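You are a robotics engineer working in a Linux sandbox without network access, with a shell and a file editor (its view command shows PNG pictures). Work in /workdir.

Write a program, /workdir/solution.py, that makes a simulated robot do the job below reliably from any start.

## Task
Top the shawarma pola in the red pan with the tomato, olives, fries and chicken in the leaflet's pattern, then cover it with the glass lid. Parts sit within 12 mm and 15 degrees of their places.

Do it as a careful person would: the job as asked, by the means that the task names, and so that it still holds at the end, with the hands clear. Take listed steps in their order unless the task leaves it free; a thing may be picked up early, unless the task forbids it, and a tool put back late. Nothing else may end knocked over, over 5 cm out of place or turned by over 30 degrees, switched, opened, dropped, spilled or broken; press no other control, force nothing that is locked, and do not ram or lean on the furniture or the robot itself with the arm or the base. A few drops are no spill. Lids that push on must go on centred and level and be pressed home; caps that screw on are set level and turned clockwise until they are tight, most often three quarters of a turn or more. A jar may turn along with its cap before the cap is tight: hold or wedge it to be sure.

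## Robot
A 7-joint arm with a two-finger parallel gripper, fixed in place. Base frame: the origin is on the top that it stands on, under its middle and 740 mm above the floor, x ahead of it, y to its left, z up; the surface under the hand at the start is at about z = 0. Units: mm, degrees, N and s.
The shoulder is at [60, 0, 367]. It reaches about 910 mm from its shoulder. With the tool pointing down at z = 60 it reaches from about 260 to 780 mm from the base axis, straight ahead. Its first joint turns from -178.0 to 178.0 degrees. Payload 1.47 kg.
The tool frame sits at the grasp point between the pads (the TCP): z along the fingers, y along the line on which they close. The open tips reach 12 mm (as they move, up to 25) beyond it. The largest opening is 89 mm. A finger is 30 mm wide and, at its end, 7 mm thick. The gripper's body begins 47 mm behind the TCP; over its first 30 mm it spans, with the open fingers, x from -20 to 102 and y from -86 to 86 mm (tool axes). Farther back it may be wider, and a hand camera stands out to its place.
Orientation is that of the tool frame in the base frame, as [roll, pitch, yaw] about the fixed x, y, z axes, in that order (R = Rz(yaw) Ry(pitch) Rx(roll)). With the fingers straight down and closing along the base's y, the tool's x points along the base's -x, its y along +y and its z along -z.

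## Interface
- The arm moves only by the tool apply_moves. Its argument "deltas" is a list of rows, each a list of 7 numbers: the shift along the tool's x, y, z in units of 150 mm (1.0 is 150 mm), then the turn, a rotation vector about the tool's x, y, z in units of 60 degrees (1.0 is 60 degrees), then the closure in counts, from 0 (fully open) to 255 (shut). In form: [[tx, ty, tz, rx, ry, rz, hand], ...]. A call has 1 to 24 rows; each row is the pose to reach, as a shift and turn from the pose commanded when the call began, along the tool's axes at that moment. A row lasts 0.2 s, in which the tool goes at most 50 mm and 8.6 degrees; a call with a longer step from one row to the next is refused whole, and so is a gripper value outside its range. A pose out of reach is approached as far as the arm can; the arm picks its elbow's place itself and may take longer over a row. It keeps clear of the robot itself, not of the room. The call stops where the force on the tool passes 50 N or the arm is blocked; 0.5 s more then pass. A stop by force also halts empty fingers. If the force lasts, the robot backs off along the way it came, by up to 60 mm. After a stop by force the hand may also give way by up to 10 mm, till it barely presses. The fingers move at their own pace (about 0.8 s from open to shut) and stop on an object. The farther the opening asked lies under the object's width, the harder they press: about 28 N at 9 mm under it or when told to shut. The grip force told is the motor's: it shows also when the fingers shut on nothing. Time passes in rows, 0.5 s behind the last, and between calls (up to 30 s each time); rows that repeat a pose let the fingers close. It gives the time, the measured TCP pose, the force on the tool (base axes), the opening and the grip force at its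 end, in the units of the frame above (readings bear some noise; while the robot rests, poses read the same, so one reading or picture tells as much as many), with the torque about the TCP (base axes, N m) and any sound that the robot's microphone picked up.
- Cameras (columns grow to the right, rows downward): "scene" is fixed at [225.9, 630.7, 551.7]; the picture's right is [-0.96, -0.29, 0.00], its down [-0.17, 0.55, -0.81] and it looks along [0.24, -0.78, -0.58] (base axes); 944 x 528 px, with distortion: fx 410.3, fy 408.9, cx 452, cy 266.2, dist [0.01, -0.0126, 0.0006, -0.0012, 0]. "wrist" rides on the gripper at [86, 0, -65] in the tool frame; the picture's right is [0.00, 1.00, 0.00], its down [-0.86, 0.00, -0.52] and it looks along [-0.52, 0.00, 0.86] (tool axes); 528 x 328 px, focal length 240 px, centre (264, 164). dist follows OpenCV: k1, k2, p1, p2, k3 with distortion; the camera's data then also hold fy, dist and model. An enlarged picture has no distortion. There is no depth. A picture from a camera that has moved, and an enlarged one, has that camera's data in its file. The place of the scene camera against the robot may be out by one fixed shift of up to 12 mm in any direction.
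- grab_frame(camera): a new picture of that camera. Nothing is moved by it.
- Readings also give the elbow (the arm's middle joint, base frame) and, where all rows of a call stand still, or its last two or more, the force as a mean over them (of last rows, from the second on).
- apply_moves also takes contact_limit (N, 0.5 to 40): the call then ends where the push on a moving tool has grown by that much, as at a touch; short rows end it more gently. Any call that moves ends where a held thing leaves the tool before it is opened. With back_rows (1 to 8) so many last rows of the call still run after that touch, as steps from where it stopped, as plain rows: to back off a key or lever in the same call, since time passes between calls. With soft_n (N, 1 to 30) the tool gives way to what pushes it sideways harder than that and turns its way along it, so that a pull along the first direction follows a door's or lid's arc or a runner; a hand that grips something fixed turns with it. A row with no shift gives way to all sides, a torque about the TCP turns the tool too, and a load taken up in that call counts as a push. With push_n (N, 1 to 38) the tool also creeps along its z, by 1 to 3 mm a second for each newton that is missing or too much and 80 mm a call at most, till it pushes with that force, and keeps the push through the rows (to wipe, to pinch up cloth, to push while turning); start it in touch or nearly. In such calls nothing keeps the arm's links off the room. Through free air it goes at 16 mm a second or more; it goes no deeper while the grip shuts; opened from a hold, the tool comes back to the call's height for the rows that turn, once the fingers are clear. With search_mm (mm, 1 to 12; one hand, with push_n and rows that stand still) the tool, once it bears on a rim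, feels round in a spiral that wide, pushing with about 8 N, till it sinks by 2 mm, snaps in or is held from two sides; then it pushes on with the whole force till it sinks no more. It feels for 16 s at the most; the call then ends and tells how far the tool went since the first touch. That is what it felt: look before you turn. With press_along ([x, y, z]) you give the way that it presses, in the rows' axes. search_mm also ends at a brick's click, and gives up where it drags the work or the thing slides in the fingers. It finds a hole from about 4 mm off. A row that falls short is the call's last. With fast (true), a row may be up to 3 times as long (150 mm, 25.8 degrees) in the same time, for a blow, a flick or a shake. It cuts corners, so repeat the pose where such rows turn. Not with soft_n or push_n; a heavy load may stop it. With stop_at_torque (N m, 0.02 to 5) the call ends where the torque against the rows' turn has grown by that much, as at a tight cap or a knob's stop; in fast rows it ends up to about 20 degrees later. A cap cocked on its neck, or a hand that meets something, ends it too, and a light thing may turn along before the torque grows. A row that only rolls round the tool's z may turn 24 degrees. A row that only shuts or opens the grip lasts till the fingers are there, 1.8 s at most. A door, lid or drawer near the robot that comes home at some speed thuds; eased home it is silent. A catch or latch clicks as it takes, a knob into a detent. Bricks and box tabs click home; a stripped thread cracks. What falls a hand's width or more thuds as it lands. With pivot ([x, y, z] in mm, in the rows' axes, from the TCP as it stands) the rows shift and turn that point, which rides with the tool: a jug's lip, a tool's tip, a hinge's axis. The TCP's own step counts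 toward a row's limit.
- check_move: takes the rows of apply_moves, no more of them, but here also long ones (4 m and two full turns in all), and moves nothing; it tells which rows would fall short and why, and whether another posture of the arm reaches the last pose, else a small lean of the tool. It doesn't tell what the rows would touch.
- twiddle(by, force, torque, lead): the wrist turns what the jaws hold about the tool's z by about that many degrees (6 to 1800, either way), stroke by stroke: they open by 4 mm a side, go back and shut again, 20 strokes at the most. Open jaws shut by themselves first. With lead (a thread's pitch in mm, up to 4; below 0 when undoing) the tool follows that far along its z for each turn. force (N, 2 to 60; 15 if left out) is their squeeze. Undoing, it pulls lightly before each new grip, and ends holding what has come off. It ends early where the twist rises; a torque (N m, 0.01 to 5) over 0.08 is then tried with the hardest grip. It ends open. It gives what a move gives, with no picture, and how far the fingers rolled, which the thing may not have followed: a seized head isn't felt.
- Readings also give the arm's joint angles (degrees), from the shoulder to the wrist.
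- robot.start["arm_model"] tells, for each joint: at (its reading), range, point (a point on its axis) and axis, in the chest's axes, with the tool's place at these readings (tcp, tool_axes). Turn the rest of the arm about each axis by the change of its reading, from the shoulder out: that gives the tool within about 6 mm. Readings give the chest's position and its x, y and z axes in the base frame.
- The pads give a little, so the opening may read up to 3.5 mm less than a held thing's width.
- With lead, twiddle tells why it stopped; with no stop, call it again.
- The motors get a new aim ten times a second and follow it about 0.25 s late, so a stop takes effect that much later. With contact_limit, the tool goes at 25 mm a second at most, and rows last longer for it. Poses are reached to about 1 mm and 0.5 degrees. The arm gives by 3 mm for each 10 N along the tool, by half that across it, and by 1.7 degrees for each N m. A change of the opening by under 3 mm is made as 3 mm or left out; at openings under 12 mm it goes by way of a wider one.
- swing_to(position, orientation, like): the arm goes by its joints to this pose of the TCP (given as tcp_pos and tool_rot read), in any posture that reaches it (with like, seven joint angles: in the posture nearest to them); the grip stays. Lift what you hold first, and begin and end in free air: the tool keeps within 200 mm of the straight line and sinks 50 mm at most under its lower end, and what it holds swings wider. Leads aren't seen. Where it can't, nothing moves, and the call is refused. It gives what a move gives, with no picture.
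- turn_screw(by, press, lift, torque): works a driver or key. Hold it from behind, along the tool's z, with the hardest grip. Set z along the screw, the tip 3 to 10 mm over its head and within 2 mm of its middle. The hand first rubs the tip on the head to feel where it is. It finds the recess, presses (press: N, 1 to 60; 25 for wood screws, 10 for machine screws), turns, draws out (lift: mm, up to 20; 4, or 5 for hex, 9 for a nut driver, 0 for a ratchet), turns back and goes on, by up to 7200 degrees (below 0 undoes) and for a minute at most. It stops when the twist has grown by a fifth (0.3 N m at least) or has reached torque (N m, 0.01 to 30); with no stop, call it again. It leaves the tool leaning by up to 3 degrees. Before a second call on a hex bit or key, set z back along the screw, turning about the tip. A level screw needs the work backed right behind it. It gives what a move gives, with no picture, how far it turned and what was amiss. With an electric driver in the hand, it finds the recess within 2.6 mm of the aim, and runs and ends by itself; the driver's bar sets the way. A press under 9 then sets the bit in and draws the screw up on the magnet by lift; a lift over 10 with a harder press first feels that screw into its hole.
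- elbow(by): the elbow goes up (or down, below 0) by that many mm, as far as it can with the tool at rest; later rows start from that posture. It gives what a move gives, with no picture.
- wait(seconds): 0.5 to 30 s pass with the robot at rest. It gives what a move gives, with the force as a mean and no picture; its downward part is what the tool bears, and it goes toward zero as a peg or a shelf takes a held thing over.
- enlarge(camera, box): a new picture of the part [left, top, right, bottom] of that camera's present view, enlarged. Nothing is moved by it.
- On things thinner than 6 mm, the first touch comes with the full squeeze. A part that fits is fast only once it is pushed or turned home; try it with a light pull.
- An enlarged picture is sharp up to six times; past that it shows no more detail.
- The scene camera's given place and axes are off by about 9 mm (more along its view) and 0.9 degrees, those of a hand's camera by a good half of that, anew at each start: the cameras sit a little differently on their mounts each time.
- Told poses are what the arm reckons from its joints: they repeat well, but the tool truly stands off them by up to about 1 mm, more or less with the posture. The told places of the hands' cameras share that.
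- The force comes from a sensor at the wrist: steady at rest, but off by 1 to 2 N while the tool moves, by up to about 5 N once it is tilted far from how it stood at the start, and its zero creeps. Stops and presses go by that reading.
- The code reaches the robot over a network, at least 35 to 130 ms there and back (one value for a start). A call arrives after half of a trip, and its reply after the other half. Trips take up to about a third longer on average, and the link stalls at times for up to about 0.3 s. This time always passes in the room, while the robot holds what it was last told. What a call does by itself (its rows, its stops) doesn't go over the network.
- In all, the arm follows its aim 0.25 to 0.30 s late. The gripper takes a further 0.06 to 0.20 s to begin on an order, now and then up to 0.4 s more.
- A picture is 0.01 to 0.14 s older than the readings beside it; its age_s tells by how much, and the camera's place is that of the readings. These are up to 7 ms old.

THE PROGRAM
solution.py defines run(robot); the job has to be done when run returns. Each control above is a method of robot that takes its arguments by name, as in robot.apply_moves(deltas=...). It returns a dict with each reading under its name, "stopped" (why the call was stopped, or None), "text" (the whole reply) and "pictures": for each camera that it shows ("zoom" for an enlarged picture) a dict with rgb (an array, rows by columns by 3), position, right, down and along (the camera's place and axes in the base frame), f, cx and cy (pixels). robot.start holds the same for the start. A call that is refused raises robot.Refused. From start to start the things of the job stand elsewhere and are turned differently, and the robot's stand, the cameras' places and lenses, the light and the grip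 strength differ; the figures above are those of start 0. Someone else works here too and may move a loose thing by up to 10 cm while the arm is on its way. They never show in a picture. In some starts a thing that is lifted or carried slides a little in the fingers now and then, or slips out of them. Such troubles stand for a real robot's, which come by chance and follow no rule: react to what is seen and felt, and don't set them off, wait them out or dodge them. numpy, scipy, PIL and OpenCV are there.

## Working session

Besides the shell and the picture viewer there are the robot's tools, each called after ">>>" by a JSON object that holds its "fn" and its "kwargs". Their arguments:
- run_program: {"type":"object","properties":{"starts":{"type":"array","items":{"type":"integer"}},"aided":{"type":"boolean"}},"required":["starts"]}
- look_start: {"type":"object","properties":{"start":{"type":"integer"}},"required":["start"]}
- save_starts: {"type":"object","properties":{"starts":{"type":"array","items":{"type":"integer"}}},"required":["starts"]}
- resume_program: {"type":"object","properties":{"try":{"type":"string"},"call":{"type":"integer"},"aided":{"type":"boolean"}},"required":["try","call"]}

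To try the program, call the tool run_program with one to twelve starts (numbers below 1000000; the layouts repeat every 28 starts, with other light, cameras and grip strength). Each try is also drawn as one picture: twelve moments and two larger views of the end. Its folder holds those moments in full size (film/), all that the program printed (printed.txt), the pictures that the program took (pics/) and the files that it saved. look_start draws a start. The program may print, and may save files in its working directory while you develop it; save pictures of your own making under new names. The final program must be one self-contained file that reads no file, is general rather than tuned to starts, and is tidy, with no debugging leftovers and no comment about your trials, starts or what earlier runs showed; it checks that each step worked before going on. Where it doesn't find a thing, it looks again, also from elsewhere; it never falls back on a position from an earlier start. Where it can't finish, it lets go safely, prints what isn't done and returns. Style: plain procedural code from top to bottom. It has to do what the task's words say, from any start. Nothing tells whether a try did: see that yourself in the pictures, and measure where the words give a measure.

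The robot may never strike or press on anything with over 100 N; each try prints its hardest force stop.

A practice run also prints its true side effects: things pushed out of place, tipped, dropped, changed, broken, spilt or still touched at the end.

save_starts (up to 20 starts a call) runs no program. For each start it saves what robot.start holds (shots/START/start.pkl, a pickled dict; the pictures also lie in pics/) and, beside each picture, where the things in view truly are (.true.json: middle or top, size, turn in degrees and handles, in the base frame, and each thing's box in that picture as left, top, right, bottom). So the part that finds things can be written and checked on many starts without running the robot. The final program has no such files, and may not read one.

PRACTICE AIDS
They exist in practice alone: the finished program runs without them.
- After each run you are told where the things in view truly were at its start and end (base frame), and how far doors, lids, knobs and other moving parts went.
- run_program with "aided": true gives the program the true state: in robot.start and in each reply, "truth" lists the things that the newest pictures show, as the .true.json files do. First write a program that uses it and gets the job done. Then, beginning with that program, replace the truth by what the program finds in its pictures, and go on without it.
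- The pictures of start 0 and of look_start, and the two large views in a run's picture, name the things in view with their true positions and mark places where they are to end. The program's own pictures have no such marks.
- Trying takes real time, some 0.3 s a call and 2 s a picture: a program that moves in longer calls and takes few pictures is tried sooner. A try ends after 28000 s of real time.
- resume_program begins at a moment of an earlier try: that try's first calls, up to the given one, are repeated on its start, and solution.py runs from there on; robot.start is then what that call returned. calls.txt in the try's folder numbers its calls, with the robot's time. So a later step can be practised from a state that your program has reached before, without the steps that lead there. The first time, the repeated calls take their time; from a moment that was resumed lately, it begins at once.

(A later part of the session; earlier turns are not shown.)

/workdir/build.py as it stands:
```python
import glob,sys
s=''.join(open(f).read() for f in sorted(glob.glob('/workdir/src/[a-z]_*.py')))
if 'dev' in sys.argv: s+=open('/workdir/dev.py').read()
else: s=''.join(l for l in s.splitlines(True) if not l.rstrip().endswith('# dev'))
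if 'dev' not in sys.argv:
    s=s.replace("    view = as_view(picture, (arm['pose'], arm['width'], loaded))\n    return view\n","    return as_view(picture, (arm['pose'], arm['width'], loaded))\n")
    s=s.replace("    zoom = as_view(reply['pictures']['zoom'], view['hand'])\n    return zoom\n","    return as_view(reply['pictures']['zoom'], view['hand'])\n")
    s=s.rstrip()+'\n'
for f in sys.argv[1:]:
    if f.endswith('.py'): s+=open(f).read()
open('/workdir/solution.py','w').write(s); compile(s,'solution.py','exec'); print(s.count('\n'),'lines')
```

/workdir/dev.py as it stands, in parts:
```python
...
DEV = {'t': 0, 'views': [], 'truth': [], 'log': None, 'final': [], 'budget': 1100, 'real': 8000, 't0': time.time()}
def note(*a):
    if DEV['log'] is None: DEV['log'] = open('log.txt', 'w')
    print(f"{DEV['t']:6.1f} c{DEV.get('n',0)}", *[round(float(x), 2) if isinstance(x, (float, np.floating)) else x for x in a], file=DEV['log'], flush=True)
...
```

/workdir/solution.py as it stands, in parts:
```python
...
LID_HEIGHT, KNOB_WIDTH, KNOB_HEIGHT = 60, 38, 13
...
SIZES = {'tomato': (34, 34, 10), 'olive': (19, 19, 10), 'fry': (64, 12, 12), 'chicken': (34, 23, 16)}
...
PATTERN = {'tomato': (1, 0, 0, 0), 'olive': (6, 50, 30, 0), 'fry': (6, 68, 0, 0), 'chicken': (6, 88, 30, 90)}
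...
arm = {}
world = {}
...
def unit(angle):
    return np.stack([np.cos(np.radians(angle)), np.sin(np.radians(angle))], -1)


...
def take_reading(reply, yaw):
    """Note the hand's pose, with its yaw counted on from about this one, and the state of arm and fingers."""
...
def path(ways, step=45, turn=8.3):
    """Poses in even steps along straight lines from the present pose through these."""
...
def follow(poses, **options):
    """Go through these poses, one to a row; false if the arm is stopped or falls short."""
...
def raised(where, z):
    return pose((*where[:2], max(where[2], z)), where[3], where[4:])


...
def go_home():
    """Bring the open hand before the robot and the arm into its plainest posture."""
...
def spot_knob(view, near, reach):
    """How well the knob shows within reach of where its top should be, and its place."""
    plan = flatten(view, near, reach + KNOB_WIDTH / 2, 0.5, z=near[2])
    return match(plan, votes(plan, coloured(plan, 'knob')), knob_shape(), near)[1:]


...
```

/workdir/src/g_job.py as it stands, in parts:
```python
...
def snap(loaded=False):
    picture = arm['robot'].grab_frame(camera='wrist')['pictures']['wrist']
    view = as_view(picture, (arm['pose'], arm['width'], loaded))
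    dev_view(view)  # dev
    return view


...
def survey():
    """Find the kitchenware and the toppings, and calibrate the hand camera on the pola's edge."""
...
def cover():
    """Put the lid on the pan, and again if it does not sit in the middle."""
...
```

View /workdir/tmp/sheet.png

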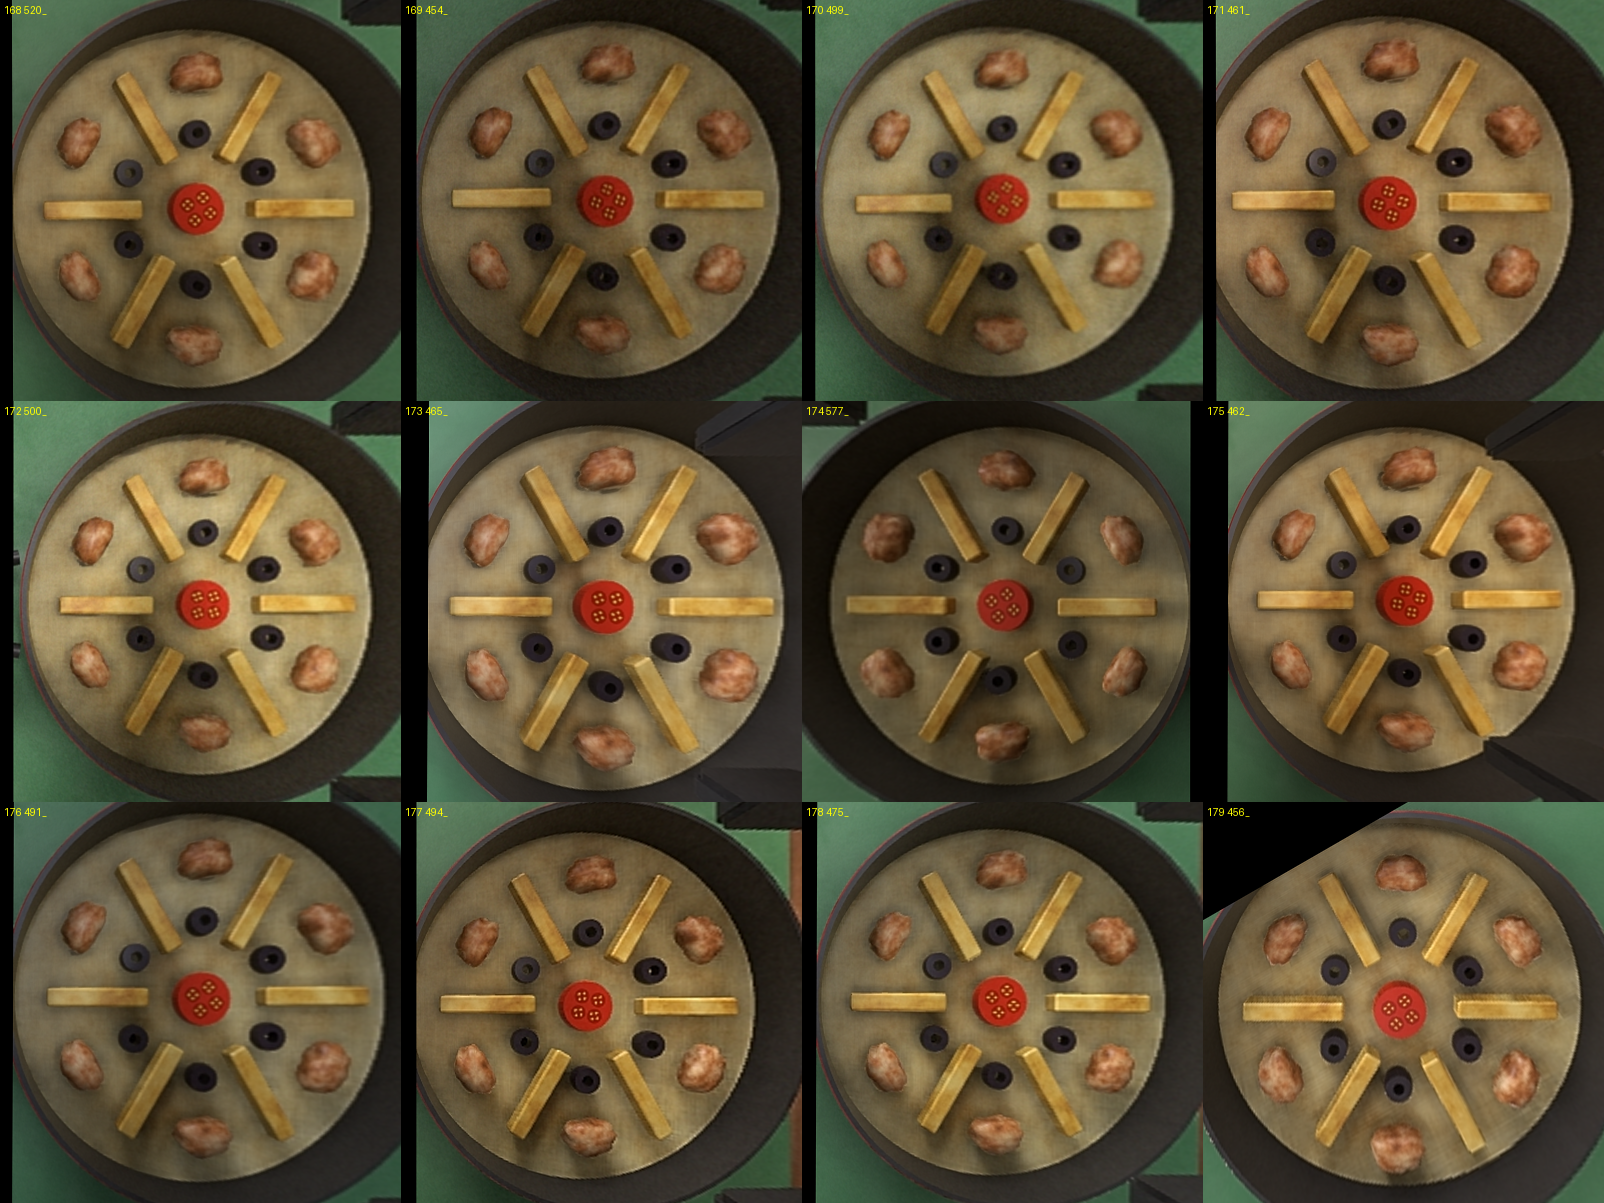

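```bash
cd /workdir; for r in runs/028_start*; do echo "== $r"; awk '/lid gripped/{p=1} p' $r/log.txt | grep -E "held knob|  move|seated|lid at|lid levels" | cut -c1-230; done
```

```text
== runs/028_start107
 553.4 c439 held knob 0.65 [552.3 -45.9 144. ] [552.3 -45.4  59. ]
 558.0 c441   move stopped in row 16: the force on the tool changed by as much  to [543.5 -44.  109.1  -4.7  39.9  -3.3] off [-0.4  0.8 15.6  0.4  0.1  0.3] F [-0.7, 0.0, -2.7] J [-11.1, 27.1, 6.2, 151.2, 2.2, -38.3, -4.5]
 558.0 c441 seated [543.1 -43.2 124.7  -4.3  40.   -3. ] [-0.4  0.8  0.6  0.4  0.1  0.3] 37.6
 564.9 c449 lid levels 62 0.7 59 1.57 [552.3 -43.4 119. ] [553.7 -44.1 119. ]
 564.9 c449 lid at [552.7 -43.6  59. ] [-0.5  1.7]
== runs/028_start108
 607.1 c437 held knob 0.63 [555.5 -43.9 144. ] [558.  -43.9  59. ]
 611.5 c439   move stopped in row 14: the force on the tool changed by as much  to [551.5 -45.1 109.1   0.2  40.    0.1] off [ 0.3  0.9 19.  -0.1  0.1 -0.4] F [0.5, 0.4, -2.1] J [-46.5, 35.8, 45.7, 148.2, 24.0, -38.9, -40.6]
 611.5 c439 seated [551.8 -44.2 128.1   0.1  40.1  -0.3] [ 0.3  0.9  4.  -0.1  0.1 -0.4] 37.7
 623.0 c449 lid levels 63 0.07 59 2.1 [557.  -44.9 119. ] [559.1 -44.9 119. ]
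 623.0 c449 lid at [557.7 -44.9  59. ] [-1.   0.2]
== runs/028_start140
 637.2 c488 held knob 0.66 [552.3 -45.8 144. ] [552.8 -45.3  59. ]
 641.9 c490   move stopped in row 16: the force on the tool changed by as much  to [543.9 -44.  109.1  -7.9  39.6  -5.5] off [ 0.5  0.2 14.3  0.   0.1  0.1] F [-0.2, 0.1, -1.6] J [-48.2, 43.1, 53.3, 146.4, 37.6, -48.5, -47.2]
 641.9 c490 seated [544.4 -43.8 123.4  -7.9  39.7  -5.4] [ 0.5  0.2 -0.7  0.   0.1  0.1] 37.1
 654.6 c500 lid levels 59 0.0 59 0.0 [554.8 -44.3 119. ] [554.8 -44.3 119. ]
 654.6 c500 lid at [554.8 -44.3  59. ] [1.8 1.5]
== runs/028_start146
 680.2 c499 held knob 0.65 [616.4 -47.8 144. ] [616.4 -46.3  59. ]
 685.0 c501   move stopped in row 16: the force on the tool changed by as much  to [606.7 -44.1 109.1  -2.9  39.9  -2.1] off [ 0.  -0.2 14.9 -0.1  0.4  0.1] F [1.0, 0.2, -3.2] J [7.5, 33.2, -17.4, 138.0, -18.9, -32.4, 19.3]
 685.0 c501 seated [606.7 -44.3 124.   -3.1  40.4  -1.9] [ 0.  -0.2 -0.1 -0.1  0.4  0.1] 37.6
 691.5 c509 lid levels 61 0.66 59 1.4 [616.4 -44.3 119. ] [617.8 -44.3 119. ]
 691.5 c509 lid at [616.8 -44.3  59. ] [0.5 1.8]
== runs/028_start158
 673.0 c520 held knob 0.36 [552.2 -44.7 144. ] [553.2 -44.2  59. ]
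 677.8 c522   move stopped in row 16: the force on the tool changed by as much  to [544.2 -45.1 109.1   0.1  40.    0.1] off [-0.3 -1.  15.  -0.2  0.   0.3] F [-0.5, -0.1, -2.3] J [-15.8, 27.3, 6.3, 150.7, -7.7, -37.4, -3.4]
 677.8 c522 seated [543.9 -46.1 124.1  -0.   40.    0.4] [-0.3 -1.   0.  -0.2  0.   0.3] 37.6
 686.6 c530 lid levels 60 0.65 59 0.99 [553.2 -46.2 119. ] [553.9 -45.5 119. ]
 686.6 c530 lid at [553.4 -45.9  59. ] [ 0.5 -0.4]
== runs/028_start85
 575.2 c503 held knob 0.66 [552.8 -45.  144. ] [552.3 -45.   59. ]
 579.6 c505   move stopped in row 15: the force on the tool changed by as much  to [542.5 -44.6 109.1  -4.7  39.9  -3.3] off [-0.4  0.3 15.1 -0.3 -0.1 -0.3] F [0.0, -0.3, -2.4] J [-23.4, 28.6, 21.1, 151.0, 12.5, -39.0, -16.0]
 579.6 c505 seated [542.1 -44.3 124.2  -5.   39.7  -3.6] [-0.4  0.3  0.1 -0.3 -0.1 -0.3] 37.6
 588.4 c513 lid levels 59 0.7 59 0.7 [552.3 -45.  119. ] [552.3 -45.7 119. ]
 588.4 c513 lid at [552.3 -45.2  59. ] [-0.4  0.1]
== runs/028_start86
 598.6 c478   move  to [587.1 -88.5 149.1  -3.2  39.9  -2.2] off [ 0.3 -2.6 -0.9  0.3 -0.2  0.2] F [-0.3, -0.9, -4.7] J [14.6, 24.2, -20.3, 124.4, 136.1, 10.2, -132.2]
 599.9 c479   move  to [543.5 -95.4 149.1  -3.2  39.9  -2.2] off [ 0.4 -3.5 -0.7  0.3 -0.2  0.3] F [-0.3, -0.9, -4.3] J [16.8, 18.5, -24.7, 132.9, 139.8, 13.1, -138.6]
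 599.9 c480 held knob 0.67 [552.6 -99.9 144. ] [553.6 -99.4  59. ]
 604.6 c482   move stopped in row 16: the force on the tool changed by as much  to [544.5 -94.9 109.1  -3.2  39.9  -2.2] off [ 0.2  0.7 14.6 -0.3  0.4  0. ] F [-0.4, -0.7, -2.7] J [16.6, 22.7, -24.5, 132.3, 146.7, 16.7, -143.9]
 604.6 c482 seated [544.7 -94.2 123.7  -3.5  40.3  -2.2] [ 0.2  0.7 -0.4 -0.3  0.4  0. ] 37.8
 617.2 c492 lid levels 59 0.7 59 0.7 [553.6 -95.4 119. ] [553.6 -94.7 119. ]
 617.2 c492 lid at [553.6 -95.2  59. ] [0.4 0.8]
== runs/028_start87
 901.8 c779 held knob 0.34 [553.1 -42.  144. ] [553.1 -45.   59. ]
 906.3 c781   move stopped in row 15: the force on the tool changed by as much  to [543.  -46.7 109.1  -4.5  39.9  -3.1] off [ 0.6  0.2 16.2  0.5  0.1  0.5] F [-0.4, 0.1, -4.0] J [-8.5, 26.8, 1.9, 151.1, -2.0, -38.0, -1.1]
 906.3 c781 seated [543.6 -46.5 125.3  -4.   40.   -2.7] [0.6 0.2 1.2 0.5 0.1 0.5] 38.0
 912.3 c789 lid levels 56 0.69 59 1.57 [555.1 -45.  119. ] [553.7 -45.7 119. ]
 912.3 c789 lid at [554.6 -45.2  59. ] [ 1.9 -0.7]
== runs/028_start88
 655.3 c523 held knob 0.68 [552.2 -42.  144. ] [552.2 -44.   59. ]
 660.0 c525   move stopped in row 15: the force on the tool changed by as much  to [542.4 -45.2 109.1  -5.7  39.8  -4. ] off [ 0.5  0.4 15.   0.2  0.2 -0.1] F [0.9, 2.6, -1.6] J [-1.7, 27.2, -3.7, 151.2, -1.1, -38.6, 2.3]
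 660.0 c525 seated [542.9 -44.8 124.1  -5.5  40.   -4.1] [ 0.5  0.4  0.   0.2  0.2 -0.1] 37.6
 666.2 c533 lid levels 60 0.17 59 0.7 [552.2 -45.  119. ] [552.9 -45.  119. ]
 666.2 c533 lid at [552.5 -45.   59. ] [ 0.5 -0.8]
== runs/028_start89
 601.2 c439 held knob 0.61 [551.6 -45.8 144. ] [551.6 -45.3  59. ]
 606.0 c441   move stopped in row 16: the force on the tool changed by as much  to [542.7 -43.4 109.1  -4.7  39.9  -3.2] off [-0.4  0.2 14.8  0.3  0.2  0.2] F [-0.3, -0.1, -4.1] J [-34.5, 31.9, 33.9, 150.3, 19.8, -40.8, -26.8]
 606.0 c441 seated [542.3 -43.2 123.9  -4.4  40.1  -3.1] [-0.4  0.2 -0.2  0.3  0.2  0.2] 37.6
 613.5 c449 lid levels 61 0.67 59 1.4 [553.6 -43.3 119. ] [555.  -43.3 119. ]
 613.5 c449 lid at [554.  -43.3  59. ] [1.7 1.4]
== runs/028_start94
 550.2 c453 held knob 0.61 [553.4 -47.  144. ] [551.9 -45.   59. ]
 554.6 c455   move stopped in row 15: the force on the tool changed by as much  to [540.9 -43.  109.1   1.9  40.    1.3] off [ 1.2 -1.  15.2 -0.2  0.1 -0. ] F [-0.9, -2.1, -3.0] J [-30.9, 29.0, 23.2, 151.3, 1.1, -37.3, -17.1]
 554.6 c455 seated [542.1 -44.  124.3   1.7  40.1   1.3] [ 1.2 -1.   0.2 -0.2  0.1 -0. ] 37.5
 563.2 c463 lid levels 58 0.1 59 0.7 [552.9 -42.  119. ] [552.2 -42.  119. ]
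 563.2 c463 lid at [552.7 -42.   59. ] [0.5 2.7]
== runs/028_start99
 568.4 c460 held knob 0.66 [555.2 -47.  144. ] [554.2 -46.   59. ]
 572.9 c462   move stopped in row 16: the force on the tool changed by as much  to [542.8 -43.4 109.1  -4.6  39.9  -3.2] off [ 0.1 -0.3 14.6 -0.3 -0.  -0.4] F [-1.1, -0.6, -3.8] J [-47.7, 40.0, 50.5, 148.0, 32.7, -45.2, -44.5]
 572.9 c462 seated [542.9 -43.7 123.7  -5.   39.8  -3.6] [ 0.1 -0.3 -0.4 -0.3 -0.  -0.4] 37.6
 581.9 c472 lid levels 62 0.41 59 2.21 [553.2 -45.  119. ] [555.3 -45.7 119. ]
 581.9 c472 lid at [553.9 -45.2  59. ] [ 0.4 -0. ]
```

```bash
cd /workdir && sed -n 422,512p src/g_job.py; cat tmp/dv.py | head -50; ls tmp | head -100
```

```text
# ---------------------------------------------------------------- the lid

def locate_lid():
    """Look at the lid from two angles and return the middle of its foot, or None."""
    x, y = world['pan']
    guesses = [] if world['lid'] is None else [world['lid']]
    guesses += [np.array([x + ahead, y + aside, MAT_Z]) for ahead in (320, 220) for aside in (0, 90, -90)]
    for guess in guesses + [np.array([x, y, SEAT_Z])]:
        if contorted():
            go_home()
        first = look_from(viewpoint(guess + [0, 0, LID_HEIGHT], 220))
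        foot = None if first is None else find_lid(first, guess, 150, 1)
        second = None if foot is None else look_from(viewpoint(foot + [0, 0, LID_HEIGHT], 190, first))
        again = None if second is None else find_lid(second, foot, 60, 0.7)
        note('lid', foot, again)  # dev
        if again is None:
            continue
        fit = fit_pan([first], world['pan'], 0.5) if pan_moved(first) else None
        if fit is not None:
            world['pan'] = fit[6:]
            note('PAN MOVED UNDER LID', fit)  # dev
        levels = np.arange(0, RIM_Z + 10)[:, None] + LID_HEIGHT
        steep, slanted = (at_height(view, spot + [0, 0, LID_HEIGHT], levels)
                          for view, spot in ((first, foot), (second, again)))
        gaps = length(steep - slanted)
        best = min(range(len(levels)), key=lambda level: gaps[level] - 4 * (level in (MAT_Z, SEAT_Z)))
        note('lid levels', gaps.argmin(), gaps.min(), best, gaps[best], steep[best], slanted[best])  # dev
        if gaps[best] < 8:
            return (2 * steep[best] + slanted[best]) / 3 - [0, 0, LID_HEIGHT]
    return None


def knob_pose(foot, yaw, lean):
    """The pose that holds the knob of a lid with its foot here."""
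    where = pose(foot + [0, 0, LID_HEIGHT - KNOB_HEIGHT / 2], yaw, unit(yaw) * lean)
    return backed(where, tip_length(KNOB_WIDTH) - 9)


def carry_lid():
    """Take the lid by its knob and set it on the pan, keeping track of where it is."""
    foot, seat = world['lid'], np.append(world['pan'], SEAT_Z)
    yaw = bearing(foot[:2] - SHOULDER)
    for lean in (40, 48, 55):
        grasp, drop = knob_pose(foot, yaw, lean), knob_pose(seat, yaw, lean)
        level = drop[2] + 25
        if reachable(route(arm['pose'], hover(grasp)) + [grasp, raised(grasp, level), raised(drop, level), drop]):
            break
    else:
        raise Unfinished('the lid is out of reach')
    set_opening(KNOB_WIDTH + 24)
    if not travel(hover(grasp)) or lower(grasp) > 4:
        note('LID BLOCKED')  # dev
        return
    grip(KNOB_WIDTH - 12)
    note('lid gripped', grasp, arm['width'], DEV['grip'])  # dev
    if not arm['holding']:
        return
    arrived = follow(path([raised(arm['pose'], level), raised(drop, level)], 15))
    world['lid'] = np.append(foot[:2] + arm['pose'][:2] - grasp[:2], SEAT_Z if arrived else foot[2])
    if not arm['holding']:
        note('LID LOST')  # dev
        return
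    view = snap()
    share, knob = spot_knob(view, world['lid'] + [0, 0, level - drop[2] + LID_HEIGHT], 15)
    note('held knob', share, knob, world['lid'])  # dev
    if arrived and share > 0.3:
        drop[:2] = arm['pose'][:2] + seat[:2] - knob[:2]
    elif not arrived:
        drop = grasp
    follow(path([raised(drop, level)], 15))
    follow(path([drop - [0, 0, 15, 0, 0, 0]], 2), contact_limit=6)
    note('seated', arm['pose'], arm['pose'] - drop, arm['width'])  # dev


def cover():
    """Put the lid on the pan, and again if it does not sit in the middle."""
    for attempt in range(6):
        set_opening(WIDE_OPEN)
        foot = locate_lid()
        note('lid at', foot, None if foot is None else foot[:2] - world['pan'])  # dev
        if foot is None:
            raise Unfinished('the lid was not found')
        world['lid'] = foot
        if length(foot[:2] - world['pan']) < 4 + attempt / 2 and foot[2] > RIM_Z - 15:
            return
        carry_lid()
        grip(KNOB_WIDTH + 24)
        follow(path([backed(arm['pose'], 50)], 20))
    raise Unfinished('the lid may not sit squarely on the pan')


import sys; sys.path.insert(0,'/workdir'); sys.path.insert(0,'/workdir/tmp')
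from data import *
import pickle,glob,time
def note(*a): pass
exec(''.join(open(f).read() for f in sorted(glob.glob('/workdir/src/[a-z]_*.py'))))
np.set_printoptions(precision=1,suppress=True,linewidth=200)
def devrun(name): return pickle.load(open(f'/workdir/runs/{name}/dev.pkl','rb'))
def getview(D,i,keep=False):
    v=D['views'][i]
    if not keep: world.clear(); world.update(pickle.loads(pickle.dumps(v['world'])))
    return as_view({**v['pic'],'rgb':cv2.imdecode(v['pic']['rgb'],1)},(tuple(v['hand'])+(False,))[:3])
COL=dict(mat=(0,120,0),pola=(0,200,255),paper=(200,200,200),fry=(255,255,0),chicken=(255,120,0),olive=(80,80,255),tomato=(255,0,0))
def paint(plan,kinds=COL):
    a=(plan['rgb']*.35).astype(np.uint8); a[~plan['seen']]=0
    for k in kinds: a[coloured(plan,k)]=COL[k]
    return a
if __name__=='__main__':
    ims=[]
    for a in sys.argv[3:]:
        n,ii=a.split(':'); D=devrun(n)
        ims+=[(f'{n[4:]} {i}',getview(D,int(i))['picture']['rgb']) for i in ii.split(',')]
    sheet(ims,int(sys.argv[1]),float(sys.argv[2]))
T-101.pkl
T-110.pkl
T-111.pkl
T0-11.pkl
T001.pkl
T010.pkl
a.png
air.py
an.py
c1.py
c2.py
c3.py
c4.py
c5.py
c6.py
cal.py
cal2.py
calv.pkl
ch1.py
ch2.py
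ch3.py
ch4.py
chM.pkl
chV.pkl
chv.py
chz.pkl
col.pkl
col.py
cw.py
cw2.py
cw3.py
cw4.py
cw5.py
dv.py
e1.py
e2.py
e3.py
e30.py
e31.py
e32.py
e33.py
e34.py
e35.py
e36.py
e37.py
e38.py
e39.py
e4.py
e40.py
e41.py
e5.py
e6.py
e7.py
e8.py
e9.py
eb.py
ed.py
el.py
ends.py
ends2.py
f1.py
faces.pkl
fix.pkl
flip.py
h1.py
jj.py
jm.py
k1.py
k2.py
k3.py
k4.py
k5.py
k6.py
k7.py
kin.py
ld.py
ld2.py
ld3.py
ld4.py
ld5.py
leaf.png
leaf.py
lf.py
lid177.png
m0.png
m12.png
m18.png
m24.png
m6.png
mk.py
mon.txt
mv.py
o0.txt
o1.py
o1.txt
o2.py
o3.py
oa.txt
ob.txt
ol.py
```

```bash
cd /workdir && python3 - <<'E'
p='src/g_job.py'; s=open(p).read()
old=s[s.index("    view = snap()\n    share, knob = spot_knob"):s.index("def cover():")]
new='''    share, knob = spot_knob(snap(), world['lid'] + [0, 0, level - drop[2] + LID_HEIGHT], 15)
    note('held knob', share, knob, world['lid'], 'hand', arm['pose'], 'drop', drop)  # dev
    if arrived and share > 0.3:
        # The fingers centre the knob between them; the picture tells where it sits along them.
        drop[:2] += unit(yaw) * ((arm['pose'][:2] - drop[:2] + seat[:2] - knob[:2]) @ unit(yaw))
    drop[:2] += DEV.get('lid error', 0)  # dev
    seat_lid(drop if arrived else grasp)


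'''
s=s.replace(old,new)
s=s.replace('''def carry_lid():''','''def seat_lid(drop):
    """Ease the held lid down, and try a little to each side for as long as its skirt lands on the pan's rim."""
    for aside in [(0, 0), *(3 * unit(np.arange(0, 360, 60))), (0, 0)]:
        aim = drop + [*aside, 0, 0, 0, 0]
        follow(path([raised(arm['pose'], drop[2] + 15), raised(aim, max(arm['pose'][2], drop[2] + 15))], 15))
        follow(path([aim - [0, 0, 15, 0, 0, 0]], 2), contact_limit=6)
        note('seated', aside, arm['pose'] - drop, arm['width'])  # dev
        if arm['pose'][2] < drop[2] + 2.5 or not arm['holding']:
            return


def carry_lid():''')
open(p,'w').write(s)
E
cat > tmp/lidtest.py <<'E'


def job(robot):
    joints = robot.start['joint angles']
    arm.update(robot=robot, closure=0, overhang=0)
    take_reading(robot.start, joints[0] + joints[2] - joints[6] - joints[4] * np.cos(np.radians(joints[5])))
    world.update({'camera error': np.zeros(6), 'white': np.zeros(3, np.float32), 'leaflet': None, 'lid': None,
                  'pieces': [], 'missed': [], 'tries': {kind: np.zeros(PATTERN[kind][0]) for kind in SIZES},
                  'turns': 0, 'inspected': False})
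    angle = float(np.random.default_rng(int(abs(sum(robot.start['tcp_pos'])) * 10)).uniform(0, 360))
    DEV['lid error'] = 4 * unit(angle)
    note('INJECTED', DEV['lid error'])
    survey()
    cover()
    go_home()
E
python3 build.py dev tmp/lidtest.py; sed -n '/^def seat_lid/,/^def cover/p' solution.py
```

```text
1549 lines
def seat_lid(drop):
    """Ease the held lid down, and try a little to each side for as long as its skirt lands on the pan's rim."""
    for aside in [(0, 0), *(3 * unit(np.arange(0, 360, 60))), (0, 0)]:
        aim = drop + [*aside, 0, 0, 0, 0]
        follow(path([raised(arm['pose'], drop[2] + 15), raised(aim, max(arm['pose'][2], drop[2] + 15))], 15))
        follow(path([aim - [0, 0, 15, 0, 0, 0]], 2), contact_limit=6)
        note('seated', aside, arm['pose'] - drop, arm['width'])  # dev
        if arm['pose'][2] < drop[2] + 2.5 or not arm['holding']:
            return


def carry_lid():
    """Take the lid by its knob and set it on the pan, keeping track of where it is."""
    foot, seat = world['lid'], np.append(world['pan'], SEAT_Z)
    yaw = bearing(foot[:2] - SHOULDER)
    for lean in (40, 48, 55):
        grasp, drop = knob_pose(foot, yaw, lean), knob_pose(seat, yaw, lean)
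        level = drop[2] + 25
        if reachable(route(arm['pose'], hover(grasp)) + [grasp, raised(grasp, level), raised(drop, level), drop]):
            break
    else:
        raise Unfinished('the lid is out of reach')
    set_opening(KNOB_WIDTH + 24)
    if not travel(hover(grasp)) or lower(grasp) > 4:
        note('LID BLOCKED')  # dev
        return
    grip(KNOB_WIDTH - 12)
    note('lid gripped', grasp, arm['width'], DEV['grip'])  # dev
    if not arm['holding']:
        return
    arrived = follow(path([raised(arm['pose'], level), raised(drop, level)], 15))
    world['lid'] = np.append(foot[:2] + arm['pose'][:2] - grasp[:2], SEAT_Z if arrived else foot[2])
    if not arm['holding']:
        note('LID LOST')  # dev
        return
    share, knob = spot_knob(snap(), world['lid'] + [0, 0, level - drop[2] + LID_HEIGHT], 15)
    note('held knob', share, knob, world['lid'], 'hand', arm['pose'], 'drop', drop)  # dev
    if arrived and share > 0.3:
        # The fingers centre the knob between them; the picture tells where it sits along them.
        drop[:2] += unit(yaw) * ((arm['pose'][:2] - drop[:2] + seat[:2] - knob[:2]) @ unit(yaw))
    drop[:2] += DEV.get('lid error', 0)  # dev
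    seat_lid(drop if arrived else grasp)


def cover():
```

>>> {"fn": "run_program", "kwargs": {"starts": [177,108,2,3,4,10,11,13], "aided": true}}

```text
start 177: the program ran to its end; ended at 94 s after 56 calls; force stops 0; side effects: none; picture: runs/030_start177/film.png
truly, at the start (base frame, mm): red nonstick pan middle [553.0, -45.0, 38.0], turned -180.0 degrees; glass lid middle [904.0, -77.0, 40.0], turned -94.0 degrees; french fry middle [192.0, -294.0, 6.0], turned -27.0 degrees; chicken piece middle [344.0, -61.0, 18.0], turned 175.0 degrees; olive ring middle [395.0, 34.0, 15.0], turned 68.0 degrees; french fry middle [223.0, -180.0, 16.0], turned -175.0 degrees; chicken piece middle [273.0, -43.0, 18.0], turned 165.0 degrees; olive ring middle [281.0, 139.0, 9.0], turned 177.0 degrees; french fry middle [337.0, -145.0, 16.0], turned 166.0 degrees; chicken piece middle [198.0, -43.0, 18.0], turned 176.0 degrees; olive ring middle [336.0, -13.0, 15.0], turned 177.0 degrees; french fry middle [223.0, -138.0, 16.0], turned -177.0 degrees; chicken piece middle [391.0, 138.0, 12.0], turned -174.0 degrees; olive ring middle [250.0, 50.0, 15.0], turned -112.0 degrees; french fry middle [328.0, -96.0, 16.0], turned -176.0 degrees; chicken piece middle [292.0, 5.0, 18.0], turned 99.0 degrees
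truly, at the end (base frame, mm): red nonstick pan middle [553.0, -45.0, 38.0], turned 180.0 degrees; glass lid middle [550.0, -50.0, 92.0], turned -93.0 degrees; french fry middle [192.0, -294.0, 6.0], turned -27.0 degrees; chicken piece middle [344.0, -61.0, 18.0], turned 175.0 degrees; olive ring middle [395.0, 34.0, 15.0], turned 68.0 degrees; french fry middle [223.0, -180.0, 16.0], turned -175.0 degrees; chicken piece middle [273.0, -43.0, 18.0], turned 165.0 degrees; olive ring middle [281.0, 139.0, 9.0], turned 177.0 degrees; french fry middle [337.0, -145.0, 16.0], turned 166.0 degrees; chicken piece middle [198.0, -43.0, 18.0], turned 176.0 degrees; olive ring middle [336.0, -13.0, 15.0], turned 177.0 degrees; french fry middle [223.0, -138.0, 16.0], turned -177.0 degrees; chicken piece middle [391.0, 138.0, 12.0], turned -174.0 degrees; olive ring middle [250.0, 50.0, 15.0], turned -113.0 degrees; french fry middle [328.0, -96.0, 16.0], turned -176.0 degrees; chicken piece middle [292.0, 5.0, 18.0], turned 99.0 degrees

start 108: the program ran to its end; ended at 66 s after 42 calls; force stops 0; side effects: none; picture: runs/030_start108/film.png
truly, at the start (base frame, mm): red nonstick pan middle [559.0, -44.0, 38.0], turned -179.0 degrees; glass lid middle [906.0, 2.0, 40.0], turned 176.0 degrees; french fry middle [296.0, -219.0, 16.0], turned -60.0 degrees; chicken piece middle [354.0, -45.0, 18.0], turned -179.0 degrees; french fry middle [221.0, -191.0, 16.0], turned 142.0 degrees; chicken piece middle [279.0, 99.0, 18.0], turned -87.0 degrees; olive ring middle [388.0, 121.0, 15.0], turned 171.0 degrees; french fry middle [335.0, -140.0, 16.0], turned -178.0 degrees; chicken piece middle [204.0, -47.0, 18.0], turned 176.0 degrees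; olive ring middle [317.0, 68.0, 15.0], turned 1.0 degrees; french fry middle [230.0, -141.0, 16.0], turned -176.0 degrees; chicken piece middle [339.0, 134.0, 13.0], turned -170.0 degrees; olive ring middle [214.0, 101.0, 15.0], turned -11.0 degrees; french fry middle [281.0, -107.0, 16.0], turned -89.0 degrees; chicken piece middle [278.0, 8.0, 18.0], turned -178.0 degrees; olive ring middle [217.0, 67.0, 15.0], turned 1.0 degrees
truly, at the end (base frame, mm): red nonstick pan middle [559.0, -44.0, 38.0], turned -179.0 degrees; glass lid middle [560.0, -46.0, 89.0], turned 176.0 degrees; french fry middle [296.0, -219.0, 16.0], turned -60.0 degrees; chicken piece middle [354.0, -45.0, 18.0], turned -179.0 degrees; french fry middle [221.0, -191.0, 16.0], turned 142.0 degrees; chicken piece middle [279.0, 99.0, 18.0], turned -87.0 degrees; olive ring middle [388.0, 121.0, 15.0], turned 171.0 degrees; french fry middle [335.0, -140.0, 16.0], turned -178.0 degrees; chicken piece middle [204.0, -47.0, 18.0], turned 176.0 degrees; olive ring middle [317.0, 68.0, 15.0], turned 1.0 degrees; french fry middle [230.0, -141.0, 16.0], turned -176.0 degrees; chicken piece middle [340.0, 134.0, 13.0], turned -172.0 degrees; olive ring middle [214.0, 101.0, 15.0], turned -11.0 degrees; french fry middle [281.0, -107.0, 16.0], turned -89.0 degrees; chicken piece middle [278.0, 8.0, 18.0], turned -178.0 degrees; olive ring middle [217.0, 67.0, 15.0], turned 1.0 degrees

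start 2: the program ran to its end; ended at 75 s after 42 calls; force stops 0; side effects: none; picture: runs/030_start2/film.png
truly, at the start (base frame, mm): red nonstick pan middle [553.0, -95.0, 38.0], turned -180.0 degrees; glass lid middle [872.0, -45.0, 40.0], turned 90.0 degrees; french fry middle [221.0, -334.0, 6.0], turned -121.0 degrees; chicken piece middle [348.0, -93.0, 18.0], turned -180.0 degrees; olive ring middle [281.0, 83.0, 10.0], turned -166.0 degrees; french fry middle [223.0, -230.0, 16.0], turned -175.0 degrees; chicken piece middle [273.0, -93.0, 18.0], turned 165.0 degrees; olive ring middle [401.0, 84.0, 10.0], turned -51.0 degrees; french fry middle [328.0, -188.0, 16.0], turned -179.0 degrees; chicken piece middle [198.0, -93.0, 18.0], turned 176.0 degrees; olive ring middle [323.0, 30.0, 15.0], turned -48.0 degrees; french fry middle [223.0, -188.0, 16.0], turned -177.0 degrees; chicken piece middle [382.0, -36.0, 18.0], turned -30.0 degrees; olive ring middle [263.0, 32.0, 15.0], turned 0.0 degrees; french fry middle [328.0, -146.0, 16.0], turned -176.0 degrees; chicken piece middle [296.0, -31.0, 18.0], turned -126.0 degrees
truly, at the end (base frame, mm): red nonstick pan middle [553.0, -95.0, 38.0], turned 180.0 degrees; glass lid middle [553.0, -93.0, 89.0], turned 90.0 degrees; french fry middle [221.0, -334.0, 6.0], turned -121.0 degrees; chicken piece middle [348.0, -93.0, 18.0], turned -180.0 degrees; olive ring middle [281.0, 83.0, 10.0], turned -167.0 degrees; french fry middle [223.0, -230.0, 16.0], turned -175.0 degrees; chicken piece middle [273.0, -93.0, 18.0], turned 165.0 degrees; olive ring middle [401.0, 84.0, 10.0], turned -51.0 degrees; french fry middle [328.0, -188.0, 16.0], turned -179.0 degrees; chicken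 piece middle [198.0, -93.0, 18.0], turned 176.0 degrees; olive ring middle [323.0, 30.0, 15.0], turned -48.0 degrees; french fry middle [223.0, -188.0, 16.0], turned -177.0 degrees; chicken piece middle [382.0, -36.0, 18.0], turned -30.0 degrees; olive ring middle [263.0, 32.0, 15.0], turned 0.0 degrees; french fry middle [328.0, -146.0, 16.0], turned -176.0 degrees; chicken piece middle [296.0, -31.0, 18.0], turned -126.0 degrees

start 3: the program ran to its end; ended at 87 s after 52 calls; force stops 0; side effects: none; picture: runs/030_start3/film.png
truly, at the start (base frame, mm): red nonstick pan middle [553.0, -45.0, 38.0], turned -180.0 degrees; glass lid middle [891.0, -67.0, 40.0], turned 175.0 degrees; french fry middle [244.0, -281.0, 6.0], turned -89.0 degrees; chicken piece middle [290.0, 120.0, 18.0], turned 169.0 degrees; olive ring middle [219.0, 133.0, 10.0], turned 176.0 degrees; french fry middle [223.0, -180.0, 16.0], turned -175.0 degrees; chicken piece middle [273.0, -43.0, 18.0], turned 165.0 degrees; olive ring middle [394.0, -45.0, 15.0], turned -149.0 degrees; french fry middle [306.0, -150.0, 16.0], turned 138.0 degrees; chicken piece middle [198.0, -43.0, 18.0], turned 176.0 degrees; olive ring middle [313.0, 70.0, 15.0], turned 0.0 degrees; french fry middle [223.0, -138.0, 16.0], turned -177.0 degrees; chicken piece middle [382.0, 33.0, 18.0], turned 11.0 degrees; olive ring middle [263.0, 82.0, 15.0], turned 0.0 degrees; french fry middle [328.0, -96.0, 16.0], turned -176.0 degrees; chicken piece middle [286.0, 25.0, 18.0], turned 96.0 degrees
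truly, at the end (base frame, mm): red nonstick pan middle [553.0, -45.0, 38.0], turned -180.0 degrees; glass lid middle [551.0, -46.0, 89.0], turned 175.0 degrees; french fry middle [244.0, -281.0, 6.0], turned -89.0 degrees; chicken piece middle [290.0, 120.0, 18.0], turned 169.0 degrees; olive ring middle [219.0, 133.0, 10.0], turned 174.0 degrees; french fry middle [223.0, -180.0, 16.0], turned -175.0 degrees; chicken piece middle [273.0, -43.0, 18.0], turned 165.0 degrees; olive ring middle [394.0, -45.0, 15.0], turned -149.0 degrees; french fry middle [306.0, -150.0, 16.0], turned 138.0 degrees; chicken piece middle [198.0, -43.0, 18.0], turned 176.0 degrees; olive ring middle [313.0, 70.0, 15.0], turned 0.0 degrees; french fry middle [223.0, -138.0, 16.0], turned -177.0 degrees; chicken piece middle [382.0, 33.0, 18.0], turned 11.0 degrees; olive ring middle [263.0, 82.0, 15.0], turned 0.0 degrees; french fry middle [328.0, -96.0, 16.0], turned -176.0 degrees; chicken piece middle [286.0, 25.0, 18.0], turned 96.0 degrees

start 4: the program ran to its end; ended at 87 s after 56 calls; force stops 0; side effects: none; picture: runs/030_start4/film.png
truly, at the start (base frame, mm): red nonstick pan middle [553.0, -45.0, 38.0], turned -180.0 degrees; glass lid middle [898.0, -85.0, 40.0], turned -4.0 degrees; french fry middle [294.0, -362.0, 6.0], turned 172.0 degrees; chicken piece middle [393.0, -75.0, 18.0], turned -1.0 degrees; olive ring middle [389.0, 139.0, 9.0], turned -178.0 degrees; french fry middle [223.0, -180.0, 16.0], turned -175.0 degrees; chicken piece middle [273.0, -43.0, 18.0], turned 165.0 degrees; olive ring middle [402.0, -14.0, 15.0], turned 64.0 degrees; french fry middle [328.0, -138.0, 16.0], turned -179.0 degrees; chicken piece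 middle [198.0, -43.0, 18.0], turned 176.0 degrees; olive ring middle [334.0, 89.0, 15.0], turned -10.0 degrees; french fry middle [223.0, -138.0, 16.0], turned -177.0 degrees; chicken piece middle [379.0, 30.0, 18.0], turned -168.0 degrees; olive ring middle [263.0, 82.0, 15.0], turned 0.0 degrees; french fry middle [332.0, -41.0, 16.0], turned 48.0 degrees; chicken piece middle [273.0, 11.0, 18.0], turned -178.0 degrees
truly, at the end (base frame, mm): red nonstick pan middle [553.0, -45.0, 38.0], turned 180.0 degrees; glass lid middle [548.0, -49.0, 92.0], turned -4.0 degrees; french fry middle [294.0, -362.0, 6.0], turned 172.0 degrees; chicken piece middle [393.0, -75.0, 18.0], turned -1.0 degrees; olive ring middle [389.0, 139.0, 9.0], turned -178.0 degrees; french fry middle [223.0, -180.0, 16.0], turned -175.0 degrees; chicken piece middle [273.0, -43.0, 18.0], turned 165.0 degrees; olive ring middle [402.0, -14.0, 15.0], turned 64.0 degrees; french fry middle [328.0, -138.0, 16.0], turned -179.0 degrees; chicken piece middle [198.0, -43.0, 18.0], turned 176.0 degrees; olive ring middle [334.0, 89.0, 15.0], turned -10.0 degrees; french fry middle [223.0, -138.0, 16.0], turned -177.0 degrees; chicken piece middle [379.0, 30.0, 18.0], turned -168.0 degrees; olive ring middle [263.0, 82.0, 15.0], turned 0.0 degrees; french fry middle [332.0, -41.0, 16.0], turned 48.0 degrees; chicken piece middle [273.0, 11.0, 18.0], turned -178.0 degrees

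start 10: the program ran to its end; ended at 74 s after 44 calls; force stops 0; side effects: none; picture: runs/030_start10/film.png
truly, at the start (base frame, mm): red nonstick pan middle [553.0, -45.0, 38.0], turned -180.0 degrees; glass lid middle [873.0, 27.0, 40.0], turned 79.0 degrees; french fry middle [306.0, -199.0, 16.0], turned -112.0 degrees; chicken piece middle [373.0, 122.0, 18.0], turned -75.0 degrees; olive ring middle [341.0, 30.0, 15.0], turned -117.0 degrees; french fry middle [223.0, -180.0, 16.0], turned -175.0 degrees; chicken piece middle [273.0, -43.0, 18.0], turned 165.0 degrees; olive ring middle [328.0, 112.0, 15.0], turned -162.0 degrees; french fry middle [328.0, -138.0, 16.0], turned -179.0 degrees; chicken piece middle [220.0, -46.0, 18.0], turned 39.0 degrees; olive ring middle [316.0, -9.0, 15.0], turned -162.0 degrees; french fry middle [223.0, -138.0, 16.0], turned -177.0 degrees; chicken piece middle [396.0, 4.0, 18.0], turned -120.0 degrees; olive ring middle [266.0, 51.0, 15.0], turned 140.0 degrees; french fry middle [328.0, -96.0, 16.0], turned -176.0 degrees; chicken piece middle [273.0, 11.0, 18.0], turned -178.0 degrees
truly, at the end (base frame, mm): red nonstick pan middle [553.0, -45.0, 38.0], turned 180.0 degrees; glass lid middle [552.0, -44.0, 89.0], turned 79.0 degrees; french fry middle [306.0, -199.0, 16.0], turned -112.0 degrees; chicken piece middle [373.0, 122.0, 18.0], turned -75.0 degrees; olive ring middle [341.0, 30.0, 15.0], turned -117.0 degrees; french fry middle [223.0, -180.0, 16.0], turned -175.0 degrees; chicken piece middle [273.0, -43.0, 18.0], turned 165.0 degrees; olive ring middle [328.0, 112.0, 15.0], turned -162.0 degrees; french fry middle [328.0, -138.0, 16.0], turned -179.0 degrees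; chicken piece middle [220.0, -46.0, 18.0], turned 39.0 degrees; olive ring middle [316.0, -9.0, 15.0], turned -162.0 degrees; french fry middle [223.0, -138.0, 16.0], turned -177.0 degrees; chicken piece middle [396.0, 4.0, 18.0], turned -120.0 degrees; olive ring middle [266.0, 51.0, 15.0], turned 140.0 degrees; french fry middle [328.0, -96.0, 16.0], turned -176.0 degrees; chicken piece middle [273.0, 11.0, 18.0], turned -178.0 degrees

start 11: the program ran to its end; ended at 68 s after 42 calls; force stops 0; side effects: none; picture: runs/030_start11/film.png
truly, at the start (base frame, mm): red nonstick pan middle [553.0, -45.0, 38.0], turned -180.0 degrees; glass lid middle [860.0, 21.0, 40.0], turned 90.0 degrees; french fry middle [323.0, -343.0, 6.0], turned 10.0 degrees; chicken piece middle [348.0, -43.0, 18.0], turned -180.0 degrees; olive ring middle [391.0, -1.0, 15.0], turned -177.0 degrees; french fry middle [223.0, -180.0, 16.0], turned -175.0 degrees; chicken piece middle [273.0, -43.0, 18.0], turned 165.0 degrees; olive ring middle [373.0, 112.0, 15.0], turned 71.0 degrees; french fry middle [328.0, -138.0, 16.0], turned -179.0 degrees; chicken piece middle [198.0, -43.0, 18.0], turned 176.0 degrees; olive ring middle [304.0, 50.0, 15.0], turned -145.0 degrees; french fry middle [223.0, -138.0, 16.0], turned -177.0 degrees; chicken piece middle [323.0, 117.0, 18.0], turned -103.0 degrees; olive ring middle [263.0, 82.0, 15.0], turned 0.0 degrees; french fry middle [311.0, -111.0, 16.0], turned -178.0 degrees; chicken piece middle [273.0, 11.0, 18.0], turned -178.0 degrees
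truly, at the end (base frame, mm): red nonstick pan middle [553.0, -45.0, 38.0], turned -180.0 degrees; glass lid middle [554.0, -46.0, 89.0], turned 90.0 degrees; french fry middle [323.0, -343.0, 6.0], turned 10.0 degrees; chicken piece middle [348.0, -43.0, 18.0], turned -180.0 degrees; olive ring middle [391.0, -1.0, 15.0], turned -177.0 degrees; french fry middle [223.0, -180.0, 16.0], turned -175.0 degrees; chicken piece middle [273.0, -43.0, 18.0], turned 165.0 degrees; olive ring middle [373.0, 112.0, 15.0], turned 71.0 degrees; french fry middle [328.0, -138.0, 16.0], turned -179.0 degrees; chicken piece middle [198.0, -43.0, 18.0], turned 176.0 degrees; olive ring middle [304.0, 50.0, 15.0], turned -146.0 degrees; french fry middle [223.0, -138.0, 16.0], turned -177.0 degrees; chicken piece middle [323.0, 117.0, 18.0], turned -103.0 degrees; olive ring middle [263.0, 82.0, 15.0], turned 0.0 degrees; french fry middle [311.0, -111.0, 16.0], turned -178.0 degrees; chicken piece middle [273.0, 11.0, 18.0], turned -178.0 degrees

start 13: the program ran to its end; ended at 83 s after 50 calls; force stops 0; side effects: none; picture: runs/030_start13/film.png
truly, at the start (base frame, mm): red nonstick pan middle [557.0, -41.0, 38.0], turned 180.0 degrees; glass lid middle [876.0, -5.0, 40.0], turned -81.0 degrees; french fry middle [284.0, -210.0, 16.0], turned -86.0 degrees; chicken piece middle [222.0, 137.0, 15.0], turned 100.0 degrees; olive ring middle [417.0, 74.0, 15.0], turned 0.0 degrees; french fry middle [226.0, -176.0, 16.0], turned -175.0 degrees; chicken piece middle [316.0, -55.0, 18.0], turned 4.0 degrees; olive ring middle [292.0, 118.0, 15.0], turned 170.0 degrees; french fry middle [332.0, -134.0, 16.0], turned -179.0 degrees; chicken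 piece middle [202.0, -38.0, 18.0], turned 175.0 degrees; olive ring middle [324.0, 42.0, 15.0], turned 53.0 degrees; french fry middle [227.0, -134.0, 16.0], turned -177.0 degrees; chicken piece middle [378.0, -26.0, 18.0], turned 27.0 degrees; olive ring middle [267.0, 86.0, 15.0], turned 0.0 degrees; french fry middle [332.0, -92.0, 16.0], turned -176.0 degrees; chicken piece middle [277.0, 15.0, 18.0], turned -179.0 degrees
truly, at the end (base frame, mm): red nonstick pan middle [557.0, -41.0, 38.0], turned 180.0 degrees; glass lid middle [555.0, -37.0, 92.0], turned -81.0 degrees; french fry middle [284.0, -210.0, 16.0], turned -86.0 degrees; chicken piece middle [222.0, 137.0, 15.0], turned 100.0 degrees; olive ring middle [417.0, 74.0, 15.0], turned 0.0 degrees; french fry middle [226.0, -176.0, 16.0], turned -175.0 degrees; chicken piece middle [316.0, -55.0, 18.0], turned 4.0 degrees; olive ring middle [292.0, 118.0, 15.0], turned 170.0 degrees; french fry middle [332.0, -134.0, 16.0], turned -179.0 degrees; chicken piece middle [202.0, -38.0, 18.0], turned 175.0 degrees; olive ring middle [324.0, 42.0, 15.0], turned 53.0 degrees; french fry middle [227.0, -134.0, 16.0], turned -177.0 degrees; chicken piece middle [378.0, -26.0, 18.0], turned 27.0 degrees; olive ring middle [267.0, 86.0, 15.0], turned 0.0 degrees; french fry middle [332.0, -92.0, 16.0], turned -176.0 degrees; chicken piece middle [277.0, 15.0, 18.0], turned -179.0 degrees
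```

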